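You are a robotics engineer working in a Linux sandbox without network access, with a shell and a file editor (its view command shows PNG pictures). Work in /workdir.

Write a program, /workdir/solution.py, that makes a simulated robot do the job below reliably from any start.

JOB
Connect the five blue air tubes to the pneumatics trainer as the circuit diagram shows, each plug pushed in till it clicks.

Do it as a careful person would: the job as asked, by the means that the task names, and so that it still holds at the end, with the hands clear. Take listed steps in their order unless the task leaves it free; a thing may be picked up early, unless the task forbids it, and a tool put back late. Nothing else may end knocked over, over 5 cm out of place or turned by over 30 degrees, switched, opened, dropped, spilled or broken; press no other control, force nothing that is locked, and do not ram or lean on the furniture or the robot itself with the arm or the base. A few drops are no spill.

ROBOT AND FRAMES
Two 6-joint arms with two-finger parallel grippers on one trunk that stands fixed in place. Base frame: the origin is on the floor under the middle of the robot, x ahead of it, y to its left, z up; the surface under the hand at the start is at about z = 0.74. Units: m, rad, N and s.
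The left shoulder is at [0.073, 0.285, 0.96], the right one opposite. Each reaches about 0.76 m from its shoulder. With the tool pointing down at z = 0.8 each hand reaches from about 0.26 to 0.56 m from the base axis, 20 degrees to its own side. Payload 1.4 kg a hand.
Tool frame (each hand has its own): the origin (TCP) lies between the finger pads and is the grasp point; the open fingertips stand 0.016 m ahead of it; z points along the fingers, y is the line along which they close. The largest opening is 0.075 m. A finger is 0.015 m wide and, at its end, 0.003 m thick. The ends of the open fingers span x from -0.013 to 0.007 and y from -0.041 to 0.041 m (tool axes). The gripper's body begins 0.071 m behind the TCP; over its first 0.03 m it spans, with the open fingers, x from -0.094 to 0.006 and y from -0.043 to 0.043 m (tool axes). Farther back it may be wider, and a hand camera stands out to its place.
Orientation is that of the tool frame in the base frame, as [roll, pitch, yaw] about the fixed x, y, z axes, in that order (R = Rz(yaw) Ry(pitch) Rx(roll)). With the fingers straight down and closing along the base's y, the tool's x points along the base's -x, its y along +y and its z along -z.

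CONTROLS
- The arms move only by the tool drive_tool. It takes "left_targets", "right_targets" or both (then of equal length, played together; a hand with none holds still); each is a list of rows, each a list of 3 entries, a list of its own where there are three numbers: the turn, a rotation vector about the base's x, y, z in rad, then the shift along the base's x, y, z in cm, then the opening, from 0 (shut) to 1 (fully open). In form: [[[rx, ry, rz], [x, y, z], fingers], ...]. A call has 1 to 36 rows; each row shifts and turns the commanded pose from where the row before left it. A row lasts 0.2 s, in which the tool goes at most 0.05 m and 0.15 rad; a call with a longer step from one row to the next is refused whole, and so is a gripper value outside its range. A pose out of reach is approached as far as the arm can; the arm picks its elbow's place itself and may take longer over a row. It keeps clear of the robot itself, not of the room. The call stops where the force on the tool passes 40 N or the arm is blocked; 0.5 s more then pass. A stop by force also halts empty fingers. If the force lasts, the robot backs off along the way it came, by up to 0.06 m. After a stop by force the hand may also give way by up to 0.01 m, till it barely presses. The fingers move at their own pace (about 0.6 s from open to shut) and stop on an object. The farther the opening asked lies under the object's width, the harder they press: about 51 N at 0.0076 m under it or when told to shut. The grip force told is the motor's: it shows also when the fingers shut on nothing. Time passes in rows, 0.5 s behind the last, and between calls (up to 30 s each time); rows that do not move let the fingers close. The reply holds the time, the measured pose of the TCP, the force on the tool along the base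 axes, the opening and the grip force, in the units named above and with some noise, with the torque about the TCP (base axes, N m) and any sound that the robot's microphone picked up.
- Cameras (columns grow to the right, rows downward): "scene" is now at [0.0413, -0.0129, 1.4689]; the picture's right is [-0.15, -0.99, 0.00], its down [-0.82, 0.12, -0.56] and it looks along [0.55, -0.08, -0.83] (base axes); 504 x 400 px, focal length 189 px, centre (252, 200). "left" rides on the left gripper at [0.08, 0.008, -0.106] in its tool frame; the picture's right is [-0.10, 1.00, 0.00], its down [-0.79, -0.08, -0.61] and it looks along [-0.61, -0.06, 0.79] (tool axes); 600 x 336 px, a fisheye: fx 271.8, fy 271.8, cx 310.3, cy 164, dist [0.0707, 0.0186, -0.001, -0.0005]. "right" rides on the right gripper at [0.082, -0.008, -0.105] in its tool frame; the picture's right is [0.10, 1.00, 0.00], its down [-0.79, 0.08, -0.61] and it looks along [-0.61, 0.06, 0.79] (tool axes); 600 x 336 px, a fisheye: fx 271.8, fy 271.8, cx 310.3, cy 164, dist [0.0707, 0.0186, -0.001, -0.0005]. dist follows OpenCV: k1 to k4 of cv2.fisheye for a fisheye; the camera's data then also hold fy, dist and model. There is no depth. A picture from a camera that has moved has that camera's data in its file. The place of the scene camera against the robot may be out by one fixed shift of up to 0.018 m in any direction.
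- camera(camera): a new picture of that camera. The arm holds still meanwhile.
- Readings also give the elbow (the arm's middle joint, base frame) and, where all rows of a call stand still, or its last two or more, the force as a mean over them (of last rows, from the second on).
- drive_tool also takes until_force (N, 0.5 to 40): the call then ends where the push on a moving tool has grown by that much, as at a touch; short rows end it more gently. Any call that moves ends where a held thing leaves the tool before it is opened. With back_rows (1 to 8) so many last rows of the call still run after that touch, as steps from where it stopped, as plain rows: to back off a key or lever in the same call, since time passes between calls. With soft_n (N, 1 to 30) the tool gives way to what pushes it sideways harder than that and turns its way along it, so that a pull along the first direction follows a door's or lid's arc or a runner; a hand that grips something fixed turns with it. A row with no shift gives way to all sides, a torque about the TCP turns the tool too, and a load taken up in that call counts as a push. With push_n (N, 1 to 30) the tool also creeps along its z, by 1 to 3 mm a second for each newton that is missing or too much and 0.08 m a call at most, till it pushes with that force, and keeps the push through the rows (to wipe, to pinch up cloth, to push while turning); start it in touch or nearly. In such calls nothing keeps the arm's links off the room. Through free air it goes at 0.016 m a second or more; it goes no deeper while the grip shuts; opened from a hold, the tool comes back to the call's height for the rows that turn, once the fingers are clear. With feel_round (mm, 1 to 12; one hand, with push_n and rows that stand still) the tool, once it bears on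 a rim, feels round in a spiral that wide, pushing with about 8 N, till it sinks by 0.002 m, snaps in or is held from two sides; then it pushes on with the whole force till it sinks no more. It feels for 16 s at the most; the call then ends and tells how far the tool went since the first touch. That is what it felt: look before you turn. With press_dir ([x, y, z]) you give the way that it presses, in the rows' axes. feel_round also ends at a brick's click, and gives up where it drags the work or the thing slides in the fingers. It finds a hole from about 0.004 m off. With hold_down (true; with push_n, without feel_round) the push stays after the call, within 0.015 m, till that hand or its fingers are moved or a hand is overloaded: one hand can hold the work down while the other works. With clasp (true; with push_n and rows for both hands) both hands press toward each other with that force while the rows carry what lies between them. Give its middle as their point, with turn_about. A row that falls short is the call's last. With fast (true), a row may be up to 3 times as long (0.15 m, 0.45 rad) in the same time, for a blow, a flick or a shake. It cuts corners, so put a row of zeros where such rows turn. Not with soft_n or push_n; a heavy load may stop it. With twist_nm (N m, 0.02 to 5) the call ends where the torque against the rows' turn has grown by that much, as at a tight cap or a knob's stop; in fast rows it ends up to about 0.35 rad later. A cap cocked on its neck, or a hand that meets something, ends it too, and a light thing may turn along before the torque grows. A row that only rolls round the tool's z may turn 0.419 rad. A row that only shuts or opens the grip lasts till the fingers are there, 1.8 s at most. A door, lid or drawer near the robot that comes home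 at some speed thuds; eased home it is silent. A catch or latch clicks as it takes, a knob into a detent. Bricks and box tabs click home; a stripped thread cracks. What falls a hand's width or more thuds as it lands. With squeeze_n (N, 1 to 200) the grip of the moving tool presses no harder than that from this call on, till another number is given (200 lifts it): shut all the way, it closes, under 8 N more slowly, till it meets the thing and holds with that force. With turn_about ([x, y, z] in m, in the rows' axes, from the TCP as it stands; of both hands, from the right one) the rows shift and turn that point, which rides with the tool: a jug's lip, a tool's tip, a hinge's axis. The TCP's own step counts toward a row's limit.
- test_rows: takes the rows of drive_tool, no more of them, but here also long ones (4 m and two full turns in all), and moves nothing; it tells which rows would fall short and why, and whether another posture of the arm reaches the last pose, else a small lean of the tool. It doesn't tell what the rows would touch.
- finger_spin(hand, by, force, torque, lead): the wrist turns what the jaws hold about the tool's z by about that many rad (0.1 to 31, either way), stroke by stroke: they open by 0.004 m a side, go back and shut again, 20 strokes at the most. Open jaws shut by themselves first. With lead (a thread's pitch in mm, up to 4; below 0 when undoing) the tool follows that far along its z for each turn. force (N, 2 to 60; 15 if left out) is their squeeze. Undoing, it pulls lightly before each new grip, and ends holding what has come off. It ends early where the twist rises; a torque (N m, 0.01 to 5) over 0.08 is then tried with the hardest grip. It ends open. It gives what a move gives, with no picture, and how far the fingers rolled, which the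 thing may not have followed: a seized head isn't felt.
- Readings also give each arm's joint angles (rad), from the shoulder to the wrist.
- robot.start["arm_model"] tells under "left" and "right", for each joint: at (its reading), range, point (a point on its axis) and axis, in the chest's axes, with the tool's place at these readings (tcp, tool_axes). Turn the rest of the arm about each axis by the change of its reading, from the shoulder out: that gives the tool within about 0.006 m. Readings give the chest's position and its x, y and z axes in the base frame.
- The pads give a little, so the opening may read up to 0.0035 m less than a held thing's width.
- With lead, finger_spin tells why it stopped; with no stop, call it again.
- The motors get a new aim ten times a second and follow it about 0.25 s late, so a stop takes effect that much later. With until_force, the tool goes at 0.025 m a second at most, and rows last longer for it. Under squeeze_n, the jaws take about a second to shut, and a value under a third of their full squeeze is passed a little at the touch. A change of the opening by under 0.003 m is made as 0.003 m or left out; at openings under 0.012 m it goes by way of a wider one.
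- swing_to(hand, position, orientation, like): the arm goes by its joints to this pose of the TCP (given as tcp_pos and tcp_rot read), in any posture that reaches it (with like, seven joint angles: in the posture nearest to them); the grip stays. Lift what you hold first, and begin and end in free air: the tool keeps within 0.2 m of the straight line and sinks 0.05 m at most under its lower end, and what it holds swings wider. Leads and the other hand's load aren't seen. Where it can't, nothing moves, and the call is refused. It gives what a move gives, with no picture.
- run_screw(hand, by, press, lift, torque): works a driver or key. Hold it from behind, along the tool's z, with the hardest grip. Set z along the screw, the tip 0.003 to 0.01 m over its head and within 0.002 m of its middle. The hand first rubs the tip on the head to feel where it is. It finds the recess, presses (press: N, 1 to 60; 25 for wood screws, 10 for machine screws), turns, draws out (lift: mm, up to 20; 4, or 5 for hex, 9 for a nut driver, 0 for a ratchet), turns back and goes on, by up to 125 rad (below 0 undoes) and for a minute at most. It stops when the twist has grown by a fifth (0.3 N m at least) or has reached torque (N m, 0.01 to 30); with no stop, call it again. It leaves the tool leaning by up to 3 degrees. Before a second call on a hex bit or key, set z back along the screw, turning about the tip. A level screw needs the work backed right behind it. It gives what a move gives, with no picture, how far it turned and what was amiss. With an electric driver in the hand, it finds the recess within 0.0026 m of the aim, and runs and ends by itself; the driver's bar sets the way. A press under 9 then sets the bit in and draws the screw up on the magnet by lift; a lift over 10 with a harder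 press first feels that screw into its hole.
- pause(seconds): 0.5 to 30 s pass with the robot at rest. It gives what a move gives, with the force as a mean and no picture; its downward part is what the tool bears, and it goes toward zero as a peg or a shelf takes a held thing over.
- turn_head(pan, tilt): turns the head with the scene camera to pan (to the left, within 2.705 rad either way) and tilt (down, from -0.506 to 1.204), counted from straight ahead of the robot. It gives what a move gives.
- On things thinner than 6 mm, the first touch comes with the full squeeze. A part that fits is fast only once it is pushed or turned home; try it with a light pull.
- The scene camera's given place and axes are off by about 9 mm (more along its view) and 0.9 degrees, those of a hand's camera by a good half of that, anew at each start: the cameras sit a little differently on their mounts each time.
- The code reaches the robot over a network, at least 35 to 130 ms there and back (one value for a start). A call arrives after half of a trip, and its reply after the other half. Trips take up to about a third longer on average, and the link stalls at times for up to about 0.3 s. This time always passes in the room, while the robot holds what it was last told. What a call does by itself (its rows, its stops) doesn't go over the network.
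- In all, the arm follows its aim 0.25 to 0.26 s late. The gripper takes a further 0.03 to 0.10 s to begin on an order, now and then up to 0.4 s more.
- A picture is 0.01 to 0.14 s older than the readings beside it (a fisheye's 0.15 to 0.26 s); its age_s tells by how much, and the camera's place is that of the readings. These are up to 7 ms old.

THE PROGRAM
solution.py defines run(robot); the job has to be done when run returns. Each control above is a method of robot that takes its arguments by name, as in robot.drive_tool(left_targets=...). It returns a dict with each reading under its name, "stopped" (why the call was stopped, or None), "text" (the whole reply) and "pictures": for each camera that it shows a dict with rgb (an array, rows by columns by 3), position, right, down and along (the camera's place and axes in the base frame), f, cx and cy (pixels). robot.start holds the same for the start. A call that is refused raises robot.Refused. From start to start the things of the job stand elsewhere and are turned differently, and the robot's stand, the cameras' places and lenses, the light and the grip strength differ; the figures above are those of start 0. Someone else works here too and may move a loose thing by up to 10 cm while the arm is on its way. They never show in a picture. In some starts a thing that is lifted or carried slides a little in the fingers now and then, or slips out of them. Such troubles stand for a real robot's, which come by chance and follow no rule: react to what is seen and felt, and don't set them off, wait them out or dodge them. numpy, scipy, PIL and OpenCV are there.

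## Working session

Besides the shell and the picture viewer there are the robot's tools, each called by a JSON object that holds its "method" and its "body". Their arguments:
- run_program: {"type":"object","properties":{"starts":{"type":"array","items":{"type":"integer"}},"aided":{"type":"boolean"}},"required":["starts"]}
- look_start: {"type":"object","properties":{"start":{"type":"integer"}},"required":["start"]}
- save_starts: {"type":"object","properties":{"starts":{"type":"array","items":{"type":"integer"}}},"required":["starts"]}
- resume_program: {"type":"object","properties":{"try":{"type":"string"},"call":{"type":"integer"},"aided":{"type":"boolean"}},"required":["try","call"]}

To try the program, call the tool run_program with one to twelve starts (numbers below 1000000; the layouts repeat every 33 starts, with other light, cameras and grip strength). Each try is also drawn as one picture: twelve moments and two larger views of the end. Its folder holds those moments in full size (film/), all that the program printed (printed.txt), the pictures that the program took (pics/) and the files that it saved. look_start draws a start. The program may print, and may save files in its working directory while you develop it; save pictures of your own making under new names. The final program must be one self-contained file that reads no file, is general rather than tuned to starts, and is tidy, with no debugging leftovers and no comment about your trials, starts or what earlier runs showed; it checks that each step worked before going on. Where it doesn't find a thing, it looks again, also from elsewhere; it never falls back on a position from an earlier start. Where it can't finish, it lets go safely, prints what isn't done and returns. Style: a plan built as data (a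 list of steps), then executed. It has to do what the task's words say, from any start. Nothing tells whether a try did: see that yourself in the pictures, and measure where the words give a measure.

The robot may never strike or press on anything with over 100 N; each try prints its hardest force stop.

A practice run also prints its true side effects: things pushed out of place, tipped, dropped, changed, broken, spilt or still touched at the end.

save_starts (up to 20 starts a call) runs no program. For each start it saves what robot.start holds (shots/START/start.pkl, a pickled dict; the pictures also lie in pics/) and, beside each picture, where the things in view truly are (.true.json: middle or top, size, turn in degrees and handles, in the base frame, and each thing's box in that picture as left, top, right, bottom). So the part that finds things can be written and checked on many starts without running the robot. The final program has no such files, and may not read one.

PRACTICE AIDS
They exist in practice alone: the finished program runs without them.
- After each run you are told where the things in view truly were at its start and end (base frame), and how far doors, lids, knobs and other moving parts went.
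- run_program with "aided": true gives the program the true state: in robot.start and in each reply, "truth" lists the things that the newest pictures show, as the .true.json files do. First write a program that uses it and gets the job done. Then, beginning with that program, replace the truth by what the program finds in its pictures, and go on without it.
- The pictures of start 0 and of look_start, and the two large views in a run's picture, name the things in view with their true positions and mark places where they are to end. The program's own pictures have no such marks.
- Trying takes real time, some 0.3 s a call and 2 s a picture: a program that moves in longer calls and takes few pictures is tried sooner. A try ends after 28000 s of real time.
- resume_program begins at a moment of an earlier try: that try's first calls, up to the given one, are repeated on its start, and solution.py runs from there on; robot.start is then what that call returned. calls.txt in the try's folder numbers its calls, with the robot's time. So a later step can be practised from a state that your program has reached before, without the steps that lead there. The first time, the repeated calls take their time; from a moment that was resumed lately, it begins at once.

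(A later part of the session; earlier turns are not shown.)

{"method": "run_program", "body": {"starts": [1387,1390,1393,1396,1399,1402,1405,1408,1411,1414,1417]}}

```text
start 1387: the program ran to its end; ended at 904 s after 666 calls; force stops 0; side effects: none; picture: runs/057_start1387/film.png
truly, at the start (base frame, m): blue air tube middle [0.287, 0.289, 0.744]; tube plug middle [0.39, 0.338, 0.746], turned -87.0 degrees; tube plug middle [0.395, 0.254, 0.746], turned -87.0 degrees; blue air tube middle [0.278, 0.154, 0.744]; tube plug middle [0.377, 0.211, 0.746], turned -82.0 degrees; tube plug middle [0.389, 0.128, 0.746], turned -82.0 degrees; blue air tube middle [0.293, -0.016, 0.744]; tube plug middle [0.401, 0.023, 0.746], turned -92.0 degrees; tube plug middle [0.398, -0.061, 0.746], turned -92.0 degrees; blue air tube middle [0.245, -0.122, 0.743]; tube plug middle [0.358, -0.101, 0.746], turned -101.0 degrees; tube plug middle [0.342, -0.184, 0.746], turned -101.0 degrees; blue air tube middle [0.337, -0.275, 0.744]; tube plug middle [0.447, -0.244, 0.746], turned -96.0 degrees; tube plug middle [0.439, -0.327, 0.746], turned -96.0 degrees; circuit diagram middle [0.653, 0.039, 0.873], turned -88.0 degrees
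truly, at the end (base frame, m): blue air tube middle [0.375, 0.265, 0.764]; tube plug middle [0.479, 0.305, 0.784], turned -91.0 degrees; tube plug middle [0.479, 0.225, 0.784], turned -90.0 degrees; blue air tube middle [0.375, 0.098, 0.763]; tube plug middle [0.478, 0.135, 0.784], turned -91.0 degrees; tube plug middle [0.479, 0.062, 0.784], turned -90.0 degrees; blue air tube middle [0.387, 0.064, 0.771]; tube plug middle [0.479, 0.179, 0.785], turned -88.0 degrees; tube plug middle [0.479, -0.052, 0.784], turned -91.0 degrees; blue air tube middle [0.38, -0.074, 0.768]; tube plug middle [0.479, 0.017, 0.784], turned -89.0 degrees; tube plug middle [0.478, -0.168, 0.784], turned -90.0 degrees; blue air tube middle [0.381, -0.194, 0.768]; tube plug middle [0.479, -0.098, 0.784], turned -89.0 degrees; tube plug middle [0.478, -0.292, 0.784], turned -91.0 degrees
All five tubes are connected.

start 1390: the program ran to its end; ended at 872 s after 650 calls; force stops 0; side effects: none; picture: runs/057_start1390/film.png
truly, at the start (base frame, m): blue air tube middle [0.351, 0.393, 0.744]; tube plug middle [0.465, 0.388, 0.746], turned -114.0 degrees; tube plug middle [0.431, 0.311, 0.746], turned -114.0 degrees; blue air tube middle [0.317, 0.166, 0.744]; tube plug middle [0.403, 0.242, 0.746], turned -70.0 degrees; tube plug middle [0.431, 0.163, 0.746], turned -70.0 degrees; blue air tube middle [0.331, 0.038, 0.744]; tube plug middle [0.418, 0.113, 0.746], turned -69.0 degrees; tube plug middle [0.44, 0.044, 0.746], turned -65.0 degrees; blue air tube middle [0.252, -0.107, 0.746]; tube plug middle [0.349, -0.141, 0.749], turned 86.0 degrees; tube plug middle [0.334, -0.161, 0.747], turned 40.0 degrees; blue air tube middle [0.327, -0.291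, 0.744]; tube plug middle [0.395, -0.199, 0.746], turned -58.0 degrees; tube plug middle [0.439, -0.271, 0.746], turned -58.0 degrees; circuit diagram middle [0.651, 0.069, 0.873], turned -89.0 degrees
truly, at the end (base frame, m): blue air tube middle [0.374, 0.315, 0.768]; tube plug middle [0.479, 0.355, 0.785], turned -91.0 degrees; tube plug middle [0.479, 0.275, 0.785], turned -90.0 degrees; blue air tube middle [0.375, 0.15, 0.767]; tube plug middle [0.479, 0.185, 0.785], turned -90.0 degrees; tube plug middle [0.479, 0.112, 0.785], turned -90.0 degrees; blue air tube middle [0.388, 0.113, 0.77]; tube plug middle [0.479, 0.23, 0.785], turned -89.0 degrees; tube plug middle [0.479, -0.002, 0.785], turned -91.0 degrees; blue air tube middle [0.381, -0.026, 0.771]; tube plug middle [0.479, -0.118, 0.785], turned 89.0 degrees; tube plug middle [0.479, 0.067, 0.785], turned 90.0 degrees; blue air tube middle [0.381, -0.144, 0.772]; tube plug middle [0.479, -0.048, 0.785], turned -89.0 degrees; tube plug middle [0.478, -0.242, 0.784], turned -91.0 degrees; teal t-shirt middle [0.398, -0.741, 0.77], its own corners (two of the hem, then the upper outer ends) [[0.32, -0.72, 0.742], [0.387, -0.769, 0.744], [0.386, -0.826, 0.741], [0.343, -0.651, 0.741]], the middle of its top edge [0.496, -0.765, 0.749], 17% lying open
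All five tubes are connected.

start 1393: the program ran to its end; ended at 828 s after 639 calls; force stops 0; side effects: none; picture: runs/057_start1393/film.png
truly, at the start (base frame, m): blue air tube middle [0.286, 0.172, 0.744]; tube plug middle [0.393, 0.205, 0.748], turned -95.0 degrees; tube plug middle [0.39, 0.122, 0.746], turned -96.0 degrees; blue air tube middle [0.416, 0.224, 0.744]; tube plug middle [0.528, 0.2, 0.746], turned -124.0 degrees; tube plug middle [0.481, 0.131, 0.746], turned -122.0 degrees; blue air tube middle [0.344, -0.029, 0.744]; tube plug middle [0.458, -0.024, 0.746], turned -109.0 degrees; tube plug middle [0.431, -0.104, 0.746], turned -109.0 degrees; blue air tube middle [0.3, -0.164, 0.744]; tube plug middle [0.413, -0.154, 0.746], turned -107.0 degrees; tube plug middle [0.389, -0.235, 0.746], turned -107.0 degrees; blue air tube middle [0.412, -0.401, 0.744]; tube plug middle [0.513, -0.348, 0.746], turned -84.0 degrees; tube plug middle [0.522, -0.431, 0.746], turned -84.0 degrees
truly, at the end (base frame, m): blue air tube middle [0.425, 0.048, 0.764]; tube plug middle [0.529, 0.085, 0.785], turned -90.0 degrees; tube plug middle [0.529, 0.012, 0.785], turned -89.0 degrees; blue air tube middle [0.424, 0.214, 0.768]; tube plug middle [0.529, 0.255, 0.785], turned -90.0 degrees; tube plug middle [0.529, 0.175, 0.785], turned -89.0 degrees; blue air tube middle [0.438, 0.014, 0.772]; tube plug middle [0.529, 0.129, 0.785], turned -88.0 degrees; tube plug middle [0.529, -0.102, 0.785], turned -91.0 degrees; blue air tube middle [0.43, -0.125, 0.77]; tube plug middle [0.529, -0.033, 0.785], turned -89.0 degrees; tube plug middle [0.529, -0.218, 0.785], turned -90.0 degrees; blue air tube middle [0.431, -0.244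, 0.771]; tube plug middle [0.529, -0.148, 0.785], turned -89.0 degrees; tube plug middle [0.529, -0.342, 0.785], turned -90.0 degrees
All five tubes are connected.

start 1396: the program ran to its end; ended at 1002 s after 754 calls; force stops 0; side effects: none; picture: runs/057_start1396/film.png
truly, at the start (base frame, m): blue air tube middle [0.401, 0.287, 0.744]; tube plug middle [0.515, 0.29, 0.746], turned -110.0 degrees; tube plug middle [0.487, 0.211, 0.746], turned -110.0 degrees; blue air tube middle [0.389, -0.003, 0.744]; tube plug middle [0.461, 0.086, 0.746], turned -61.0 degrees; tube plug middle [0.502, 0.013, 0.746], turned -60.0 degrees; blue air tube middle [0.384, -0.116, 0.744]; tube plug middle [0.49, -0.08, 0.746], turned -90.0 degrees; tube plug middle [0.49, -0.164, 0.746], turned -90.0 degrees; blue air tube middle [0.301, -0.196, 0.744]; tube plug middle [0.412, -0.168, 0.746], turned -98.0 degrees; tube plug middle [0.401, -0.252, 0.746], turned -98.0 degrees; blue air tube middle [0.396, -0.323, 0.744]; tube plug middle [0.503, -0.283, 0.746], turned -91.0 degrees; tube plug middle [0.501, -0.367, 0.746], turned -91.0 degrees
truly, at the end (base frame, m): blue air tube middle [0.424, 0.163, 0.768]; tube plug middle [0.529, 0.205, 0.785], turned -90.0 degrees; tube plug middle [0.529, 0.124, 0.785], turned -89.0 degrees; blue air tube middle [0.425, -0.003, 0.763]; tube plug middle [0.528, 0.034, 0.784], turned -88.0 degrees; tube plug middle [0.529, -0.038, 0.785], turned -88.0 degrees; blue air tube middle [0.437, -0.036, 0.771]; tube plug middle [0.529, 0.079, 0.785], turned -88.0 degrees; tube plug middle [0.529, -0.152, 0.785], turned -91.0 degrees; blue air tube middle [0.43, -0.175, 0.769]; tube plug middle [0.529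, -0.083, 0.785], turned -89.0 degrees; tube plug middle [0.529, -0.268, 0.785], turned -90.0 degrees; blue air tube middle [0.431, -0.295, 0.771]; tube plug middle [0.529, -0.198, 0.785], turned -89.0 degrees; tube plug middle [0.528, -0.392, 0.784], turned -91.0 degrees
All five tubes are connected.

start 1399: the program ran to its end; ended at 831 s after 640 calls; force stops 0; side effects: none; picture: runs/057_start1399/film.png
truly, at the start (base frame, m): blue air tube middle [0.34, 0.275, 0.744]; tube plug middle [0.426, 0.35, 0.746], turned -71.0 degrees; tube plug middle [0.454, 0.271, 0.746], turned -71.0 degrees; blue air tube middle [0.293, 0.155, 0.743]; tube plug middle [0.407, 0.154, 0.746], turned -112.0 degrees; tube plug middle [0.376, 0.076, 0.746], turned -112.0 degrees; blue air tube middle [0.386, -0.07, 0.75]; tube plug middle [0.452, 0.02, 0.746], turned -57.0 degrees; tube plug middle [0.497, -0.05, 0.746], turned -57.0 degrees; blue air tube middle [0.311, -0.086, 0.744]; tube plug middle [0.41, -0.029, 0.746], turned -81.0 degrees; tube plug middle [0.422, -0.112, 0.746], turned -81.0 degrees; blue air tube middle [0.373, -0.292, 0.744]; tube plug middle [0.459, -0.217, 0.746], turned -70.0 degrees; tube plug middle [0.487, -0.296, 0.746], turned -70.0 degrees
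truly, at the end (base frame, m): blue air tube middle [0.424, 0.263, 0.767]; tube plug middle [0.529, 0.305, 0.785], turned -89.0 degrees; tube plug middle [0.529, 0.224, 0.785], turned -89.0 degrees; blue air tube middle [0.425, 0.097, 0.764]; tube plug middle [0.529, 0.134, 0.785], turned -89.0 degrees; tube plug middle [0.529, 0.062, 0.784], turned -89.0 degrees; blue air tube middle [0.438, 0.065, 0.773]; tube plug middle [0.529, 0.179, 0.785], turned -88.0 degrees; tube plug middle [0.529, -0.052, 0.785], turned -91.0 degrees; blue air tube middle [0.43, -0.076, 0.772]; tube plug middle [0.529, 0.017, 0.785], turned -89.0 degrees; tube plug middle [0.529, -0.168, 0.784], turned -91.0 degrees; blue air tube middle [0.431, -0.194, 0.771]; tube plug middle [0.529, -0.098, 0.785], turned -89.0 degrees; tube plug middle [0.528, -0.292, 0.784], turned -91.0 degrees
All five tubes are connected.

start 1402: the program ran to its end; ended at 897 s after 662 calls; force stops 0; side effects: none; picture: runs/057_start1402/film.png
truly, at the start (base frame, m): blue air tube middle [0.349, 0.405, 0.744]; tube plug middle [0.462, 0.42, 0.746], turned -104.0 degrees; tube plug middle [0.442, 0.338, 0.746], turned -104.0 degrees; blue air tube middle [0.32, 0.268, 0.744]; tube plug middle [0.432, 0.25, 0.746], turned -121.0 degrees; tube plug middle [0.389, 0.178, 0.746], turned -121.0 degrees; blue air tube middle [0.316, 0.074, 0.744]; tube plug middle [0.425, 0.108, 0.746], turned -94.0 degrees; tube plug middle [0.419, 0.025, 0.746], turned -94.0 degrees; blue air tube middle [0.333, -0.031, 0.744]; tube plug middle [0.447, -0.036, 0.746], turned -114.0 degrees; tube plug middle [0.413, -0.113, 0.746], turned -114.0 degrees; blue air tube middle [0.323, -0.294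, 0.744]; tube plug middle [0.411, -0.221, 0.746], turned -72.0 degrees; tube plug middle [0.437, -0.3, 0.746], turned -72.0 degrees; circuit diagram middle [0.657, 0.009, 0.873], turned -89.0 degrees
truly, at the end (base frame, m): blue air tube middle [0.374, 0.315, 0.769]; tube plug middle [0.479, 0.355, 0.785], turned -91.0 degrees; tube plug middle [0.479, 0.275, 0.785], turned -90.0 degrees; blue air tube middle [0.375, 0.148, 0.764]; tube plug middle [0.479, 0.185, 0.785], turned -90.0 degrees; tube plug middle [0.479, 0.112, 0.785], turned -90.0 degrees; blue air tube middle [0.388, 0.113, 0.768]; tube plug middle [0.479, 0.229, 0.785], turned -88.0 degrees; tube plug middle [0.478, -0.002, 0.784], turned -92.0 degrees; blue air tube middle [0.381, -0.024, 0.767]; tube plug middle [0.479, 0.067, 0.785], turned -89.0 degrees; tube plug middle [0.478, -0.118, 0.784], turned -90.0 degrees; blue air tube middle [0.382, -0.144, 0.768]; tube plug middle [0.479, -0.048, 0.784], turned -89.0 degrees; tube plug middle [0.478, -0.242, 0.784], turned -91.0 degrees; teal t-shirt middle [0.398, -0.741, 0.77], its own corners (two of the hem, then the upper outer ends) [[0.32, -0.72, 0.742], [0.387, -0.769, 0.744], [0.386, -0.826, 0.741], [0.343, -0.651, 0.741]], the middle of its top edge [0.496, -0.765, 0.749], 17% lying open
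All five tubes are connected.

start 1405: the program ran to its end; ended at 1036 s after 755 calls; force stops 0; side effects: none; picture: runs/057_start1405/film.png
truly, at the start (base frame, m): blue air tube middle [0.266, 0.042, 0.747]; tube plug middle [0.338, 0.129, 0.746], turned -59.0 degrees; tube plug middle [0.366, 0.077, 0.747], turned -47.0 degrees; blue air tube middle [0.286, -0.011, 0.745]; tube plug middle [0.413, -0.014, 0.746], turned -112.0 degrees; tube plug middle [0.33, -0.127, 0.747], turned -136.0 degrees; blue air tube middle [0.349, -0.113, 0.744]; tube plug middle [0.445, -0.048, 0.746], turned -77.0 degrees; tube plug middle [0.463, -0.142, 0.746], turned -83.0 degrees; blue air tube middle [0.264, -0.245, 0.748]; tube plug middle [0.307, -0.148, 0.751], turned -46.0 degrees; tube plug middle [0.354, -0.178, 0.746], turned -34.0 degrees; blue air tube middle [0.252, -0.231, 0.745]; tube plug middle [0.351, -0.286, 0.747], turned -141.0 degrees; tube plug middle [0.285, -0.341, 0.746], turned -142.0 degrees; circuit diagram middle [0.652, -0.113, 0.873], turned -92.0 degrees
truly, at the end (base frame, m): blue air tube middle [0.374, 0.164, 0.769]; tube plug middle [0.479, 0.205, 0.785], turned -89.0 degrees; tube plug middle [0.479, 0.125, 0.785], turned -90.0 degrees; blue air tube middle [0.375, -0.002, 0.764]; tube plug middle [0.479, 0.035, 0.785], turned -90.0 degrees; tube plug middle [0.479, -0.038, 0.784], turned -89.0 degrees; blue air tube middle [0.388, -0.038, 0.772]; tube plug middle [0.479, 0.079, 0.785], turned -88.0 degrees; tube plug middle [0.479, -0.152, 0.785], turned -91.0 degrees; blue air tube middle [0.381, -0.295, 0.773]; tube plug middle [0.478, -0.392, 0.785], turned 89.0 degrees; tube plug middle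 [0.479, -0.198, 0.785], turned 91.0 degrees; blue air tube middle [0.38, -0.175, 0.771]; tube plug middle [0.479, -0.083, 0.785], turned -89.0 degrees; tube plug middle [0.479, -0.268, 0.785], turned -90.0 degrees
All five tubes are connected.

start 1408: the program ran to its end; ended at 893 s after 662 calls; force stops 0; side effects: none; picture: runs/057_start1408/film.png
truly, at the start (base frame, m): blue air tube middle [0.31, 0.282, 0.744]; tube plug middle [0.418, 0.317, 0.746], turned -94.0 degrees; tube plug middle [0.413, 0.233, 0.746], turned -94.0 degrees; blue air tube middle [0.275, 0.104, 0.746]; tube plug middle [0.389, 0.11, 0.746], turned -108.0 degrees; tube plug middle [0.362, 0.032, 0.747], turned -108.0 degrees; blue air tube middle [0.333, 0.048, 0.744]; tube plug middle [0.447, 0.065, 0.746], turned -103.0 degrees; tube plug middle [0.427, -0.016, 0.746], turned -102.0 degrees; blue air tube middle [0.319, -0.163, 0.744]; tube plug middle [0.433, -0.171, 0.746], turned -115.0 degrees; tube plug middle [0.397, -0.247, 0.746], turned -115.0 degrees; blue air tube middle [0.253, -0.302, 0.744]; tube plug middle [0.367, -0.293, 0.746], turned -107.0 degrees; tube plug middle [0.342, -0.373, 0.746], turned -107.0 degrees; circuit diagram middle [0.653, -0.087, 0.873], turned -92.0 degrees
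truly, at the end (base frame, m): blue air tube middle [0.374, 0.214, 0.767]; tube plug middle [0.479, 0.255, 0.784], turned -91.0 degrees; tube plug middle [0.479, 0.175, 0.785], turned -90.0 degrees; blue air tube middle [0.375, 0.047, 0.764]; tube plug middle [0.479, 0.085, 0.784], turned -90.0 degrees; tube plug middle [0.479, 0.012, 0.784], turned -90.0 degrees; blue air tube middle [0.388, 0.012, 0.768]; tube plug middle [0.479, 0.129, 0.785], turned -88.0 degrees; tube plug middle [0.479, -0.102, 0.784], turned -92.0 degrees; blue air tube middle [0.38, -0.124, 0.767]; tube plug middle [0.479, -0.033, 0.784], turned -89.0 degrees; tube plug middle [0.478, -0.218, 0.784], turned -92.0 degrees; blue air tube middle [0.381, -0.244, 0.768]; tube plug middle [0.479, -0.148, 0.785], turned -89.0 degrees; tube plug middle [0.478, -0.342, 0.784], turned -91.0 degrees
All five tubes are connected.

start 1411: the program ran to its end; ended at 912 s after 655 calls; force stops 0; side effects: none; picture: runs/057_start1411/film.png
truly, at the start (base frame, m): blue air tube middle [0.325, 0.291, 0.744]; tube plug middle [0.389, 0.388, 0.746], turned -54.0 degrees; tube plug middle [0.433, 0.318, 0.746], turned -54.0 degrees; blue air tube middle [0.276, 0.172, 0.743]; tube plug middle [0.38, 0.157, 0.746], turned -117.0 degrees; tube plug middle [0.374, 0.137, 0.746], turned -91.0 degrees; blue air tube middle [0.368, 0.122, 0.744]; tube plug middle [0.486, 0.151, 0.746], turned -129.0 degrees; tube plug middle [0.432, 0.086, 0.746], turned -130.0 degrees; blue air tube middle [0.368, -0.119, 0.744]; tube plug middle [0.458, -0.055, 0.746], turned -73.0 degrees; tube plug middle [0.474, -0.105, 0.746], turned -61.0 degrees; blue air tube middle [0.366, -0.219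, 0.746]; tube plug middle [0.459, -0.261, 0.746], turned -136.0 degrees; tube plug middle [0.449, -0.288, 0.746], turned -110.0 degrees
truly, at the end (base frame, m): blue air tube middle [0.424, 0.314, 0.767]; tube plug middle [0.529, 0.355, 0.784], turned -90.0 degrees; tube plug middle [0.529, 0.275, 0.785], turned -90.0 degrees; blue air tube middle [0.425, 0.149, 0.764]; tube plug middle [0.529, 0.185, 0.785], turned -90.0 degrees; tube plug middle [0.529, 0.113, 0.784], turned -90.0 degrees; blue air tube middle [0.449, 0.098, 0.774]; tube plug middle [0.529, 0.23, 0.785], turned -89.0 degrees; tube plug middle [0.529, -0.002, 0.785], turned -93.0 degrees; blue air tube middle [0.431, -0.024, 0.767]; tube plug middle [0.528, 0.067, 0.784], turned -89.0 degrees; tube plug middle [0.529, -0.118, 0.784], turned -91.0 degrees; blue air tube middle [0.431, -0.144, 0.768]; tube plug middle [0.529, -0.048, 0.784], turned -89.0 degrees; tube plug middle [0.529, -0.242, 0.784], turned -91.0 degrees; teal t-shirt middle [0.448, -0.74, 0.77], its own corners (two of the hem, then the upper outer ends) [[0.371, -0.719, 0.742], [0.437, -0.769, 0.744], [0.436, -0.826, 0.741], [0.393, -0.651, 0.741]], the middle of its top edge [0.547, -0.765, 0.749], 17% lying open
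All five tubes are connected.

start 1414: the program ran to its end; ended at 859 s after 666 calls; force stops 0; side effects: none; picture: runs/057_start1414/film.png
truly, at the start (base frame, m): blue air tube middle [0.365, 0.293, 0.744]; tube plug middle [0.462, 0.353, 0.746], turned -80.0 degrees; tube plug middle [0.477, 0.271, 0.746], turned -80.0 degrees; blue air tube middle [0.359, 0.164, 0.744]; tube plug middle [0.47, 0.187, 0.746], turned -98.0 degrees; tube plug middle [0.46, 0.122, 0.746], turned -90.0 degrees; blue air tube middle [0.399, 0.053, 0.744]; tube plug middle [0.514, 0.045, 0.746], turned -115.0 degrees; tube plug middle [0.475, -0.03, 0.746], turned -115.0 degrees; blue air tube middle [0.366, -0.074, 0.744]; tube plug middle [0.479, -0.086, 0.746], turned -118.0 degrees; tube plug middle [0.44, -0.161, 0.746], turned -118.0 degrees; blue air tube middle [0.41, -0.269, 0.744]; tube plug middle [0.524, -0.26, 0.746], turned -107.0 degrees; tube plug middle [0.499, -0.34, 0.746], turned -107.0 degrees; circuit diagram middle [0.705, 0.045, 0.873], turned -89.0 degrees
truly, at the end (base frame, m): blue air tube middle [0.424, 0.264, 0.768]; tube plug middle [0.529, 0.305, 0.785], turned -90.0 degrees; tube plug middle [0.529, 0.225, 0.785], turned -90.0 degrees; blue air tube middle [0.425, 0.098, 0.767]; tube plug middle [0.529, 0.135, 0.785], turned -90.0 degrees; tube plug middle [0.529, 0.062, 0.785], turned -90.0 degrees; blue air tube middle [0.438, 0.062, 0.771]; tube plug middle [0.529, 0.179, 0.785], turned -88.0 degrees; tube plug middle [0.529, -0.053, 0.785], turned -91.0 degrees; blue air tube middle [0.43, -0.074, 0.77]; tube plug middle [0.529, 0.017, 0.785], turned -90.0 degrees; tube plug middle [0.529, -0.168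, 0.785], turned -90.0 degrees; blue air tube middle [0.431, -0.194, 0.77]; tube plug middle [0.529, -0.098, 0.785], turned -89.0 degrees; tube plug middle [0.528, -0.292, 0.785], turned -90.0 degrees
All five tubes are connected.

start 1417: the program ran to its end; ended at 3295 s after 2230 calls; force stops 0; side effects: none; picture: runs/057_start1417/film.png
truly, at the start (base frame, m): blue air tube middle [0.318, 0.143, 0.746]; tube plug middle [0.42, 0.207, 0.746], turned -79.0 degrees; tube plug middle [0.428, 0.103, 0.747], turned -88.0 degrees; blue air tube middle [0.411, 0.112, 0.744]; tube plug middle [0.498, 0.183, 0.746], turned -73.0 degrees; tube plug middle [0.525, 0.112, 0.746], turned -69.0 degrees; blue air tube middle [0.392, 0.027, 0.744]; tube plug middle [0.51, 0.06, 0.746], turned -111.0 degrees; tube plug middle [0.48, -0.019, 0.746], turned -111.0 degrees; blue air tube middle [0.41, -0.135, 0.744]; tube plug middle [0.522, -0.161, 0.746], turned -125.0 degrees; tube plug middle [0.47, -0.235, 0.746], turned -128.0 degrees; blue air tube middle [0.369, -0.243, 0.745]; tube plug middle [0.471, -0.187, 0.747], turned -83.0 degrees; tube plug middle [0.477, -0.271, 0.746], turned -81.0 degrees
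truly, at the end (base frame, m): blue air tube middle [0.424, 0.215, 0.77]; tube plug middle [0.529, 0.255, 0.785], turned -90.0 degrees; tube plug middle [0.529, 0.175, 0.785], turned -90.0 degrees; blue air tube middle [0.39, 0.102, 0.757]; tube plug middle [0.529, 0.13, 0.785], turned -90.0 degrees; tube plug middle [0.412, -0.03, 0.746], turned -142.0 degrees; blue air tube middle [0.432, 0.015, 0.772]; tube plug middle [0.529, 0.085, 0.785], turned -90.0 degrees; tube plug middle [0.529, 0.012, 0.785], turned -90.0 degrees; blue air tube middle [0.431, -0.126, 0.768]; tube plug middle [0.529, -0.033, 0.785], turned -90.0 degrees; tube plug middle [0.529, -0.218, 0.785], turned -91.0 degrees; blue air tube middle [0.431, -0.244, 0.771]; tube plug middle [0.529, -0.148, 0.785], turned -88.0 degrees; tube plug middle [0.528, -0.342, 0.785], turned -91.0 degrees
While connecting valve 2 to green IN: the tube is caught
While connecting valve 2 to green IN: the tube is caught
While connecting valve 2 to green IN: the tube is caught
While connecting valve 2 to green IN: the tube is caught
While connecting valve 2 to green IN: the tube is caught
Could not connect valve 2 to green IN: no plug could be brought in
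While connecting valve 2 to green IN: the tube is caught
While connecting valve 2 to green IN: the tube is caught
While connecting valve 2 to green IN: the tube is caught
While connecting valve 2 to green IN: the tube is caught
While connecting valve 2 to green IN: the tube is caught
Could not connect valve 2 to green IN: no plug could be brought in
While connecting valve 2 to green IN: the tube is caught
While connecting valve 2 to green IN: the tube is caught
While connecting valve 2 to green IN: the tube is caught
While connecting valve 2 to green IN: the tube is caught
While connecting valve 2 to green IN: the tube is caught
Could not connect valve 2 to green IN: it takes too long
Not done: valve 2 to green IN
```

```bash
cd /workdir; ls; wc -l solution.py src/*; cmp solution.py solution_057.py; ls runs | tail -20; ls runs/057_start1417 runs/057_start1417/pics | head -50; cat runs/057_start1417/printed.txt
```

```text
am1.py
ba.py
ba2.py
ba3.py
body.py
body_push.py
build.sh
cold.sh
cold_1195.pkl
cold_1204.pkl
cold_1213.pkl
core.py
core_old.py
dev_cal.py
dev_cap.py
dev_cold.py
dev_log.py
dev_resume.py
dev_run.py
dev_x1.py
dev_x2.py
dev_x3.py
dev_x4.py
dev_x5.py
dev_x6.py
drags.txt
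e1.py
e2.py
e3.py
ed.py
final.py
head.py
held.py
lib.py
mkcold.py
mkstate.py
nt.sh
o1.txt
o2.txt
pics
rep.sh
replay.py
runs
shots
showpics.py
solution.py
solution_035.py
solution_039.py
solution_048.py
solution_050.py
solution_057.py
sp.py
src
src_022
src_023
src_030
src_031
src_035
src_039
src_048
src_050
src_057
start0
state.pkl
stats.py
t1.py
t10.py
t11.py
t12.py
t13.py
t14.py
t15.py
t16.py
t17.py
t18.py
t19.py
t2.py
t20.py
t21.py
t22.py
t23.py
t24.py
t25.py
t26.py
t27.py
t28.py
t29.py
t3.py
t30.py
t31.py
t32.py
t33.py
t34.py
t35.py
t36.py
t37.py
t38.py
t39.py
t4.py
t40.py
t41.py
t42.py
t43.py
t44.py
t45.py
t46.py
t47.py
t48.py
t49.py
t5.py
t50.py
t51.py
t52.py
t53.py
t54.py
t55.py
t56.py
t57.py
t58.py
t59.py
t6.py
t60.pkl
t60.py
t61.py
t62.py
t63.py
t64.py
t65.py
t66.py
t67.py
t7.py
t8.py
t9.py
tv.py
v
viz.py
  1915 solution.py
   287 src/0_base.py
   366 src/1_calib.py
   388 src/2_plugs.py
   182 src/3_arm.py
   125 src/4_grasp.py
   528 src/5_job.py
    64 src/6_plan.py
    32 src/9_debug.py
  3887 total
056_start1327
056_start1330
056_start1336
056_start1338
056_start1339
056_start1344
056_start1345
056_start1347
056_start1348
057_start1387
057_start1390
057_start1393
057_start1396
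057_start1399
057_start1402
057_start1405
057_start1408
057_start1411
057_start1414
057_start1417
runs/057_start1417:
calls.txt
film
film.png
pics
printed.txt
solution.py

runs/057_start1417/pics:
000_left.json
000_left.png
000_right.json
000_right.png
000_scene.json
000_scene.png
006_scene.json
006_scene.png
008_left.json
008_left.png
011_left.json
011_left.png
013_left.json
013_left.png
016_left.json
016_left.png
018_left.json
018_left.png
020_left.json
020_left.png
023_left.json
023_left.png
028_right.json
028_right.png
030_right.json
030_right.png
033_right.json
033_right.png
035_right.json
035_right.png
037_right.json
037_right.png
040_right.json
040_right.png
042_right.json
042_right.png
045_right.json
045_right.png
049_left.json
049_left.png
051_left.json
While connecting valve 2 to green IN: the tube is caught
While connecting valve 2 to green IN: the tube is caught
While connecting valve 2 to green IN: the tube is caught
While connecting valve 2 to green IN: the tube is caught
While connecting valve 2 to green IN: the tube is caught
Could not connect valve 2 to green IN: no plug could be brought in
While connecting valve 2 to green IN: the tube is caught
While connecting valve 2 to green IN: the tube is caught
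While connecting valve 2 to green IN: the tube is caught
While connecting valve 2 to green IN: the tube is caught
While connecting valve 2 to green IN: the tube is caught
Could not connect valve 2 to green IN: no plug could be brought in
While connecting valve 2 to green IN: the tube is caught
While connecting valve 2 to green IN: the tube is caught
While connecting valve 2 to green IN: the tube is caught
While connecting valve 2 to green IN: the tube is caught
While connecting valve 2 to green IN: the tube is caught
Could not connect valve 2 to green IN: it takes too long
Not done: valve 2 to green IN
```

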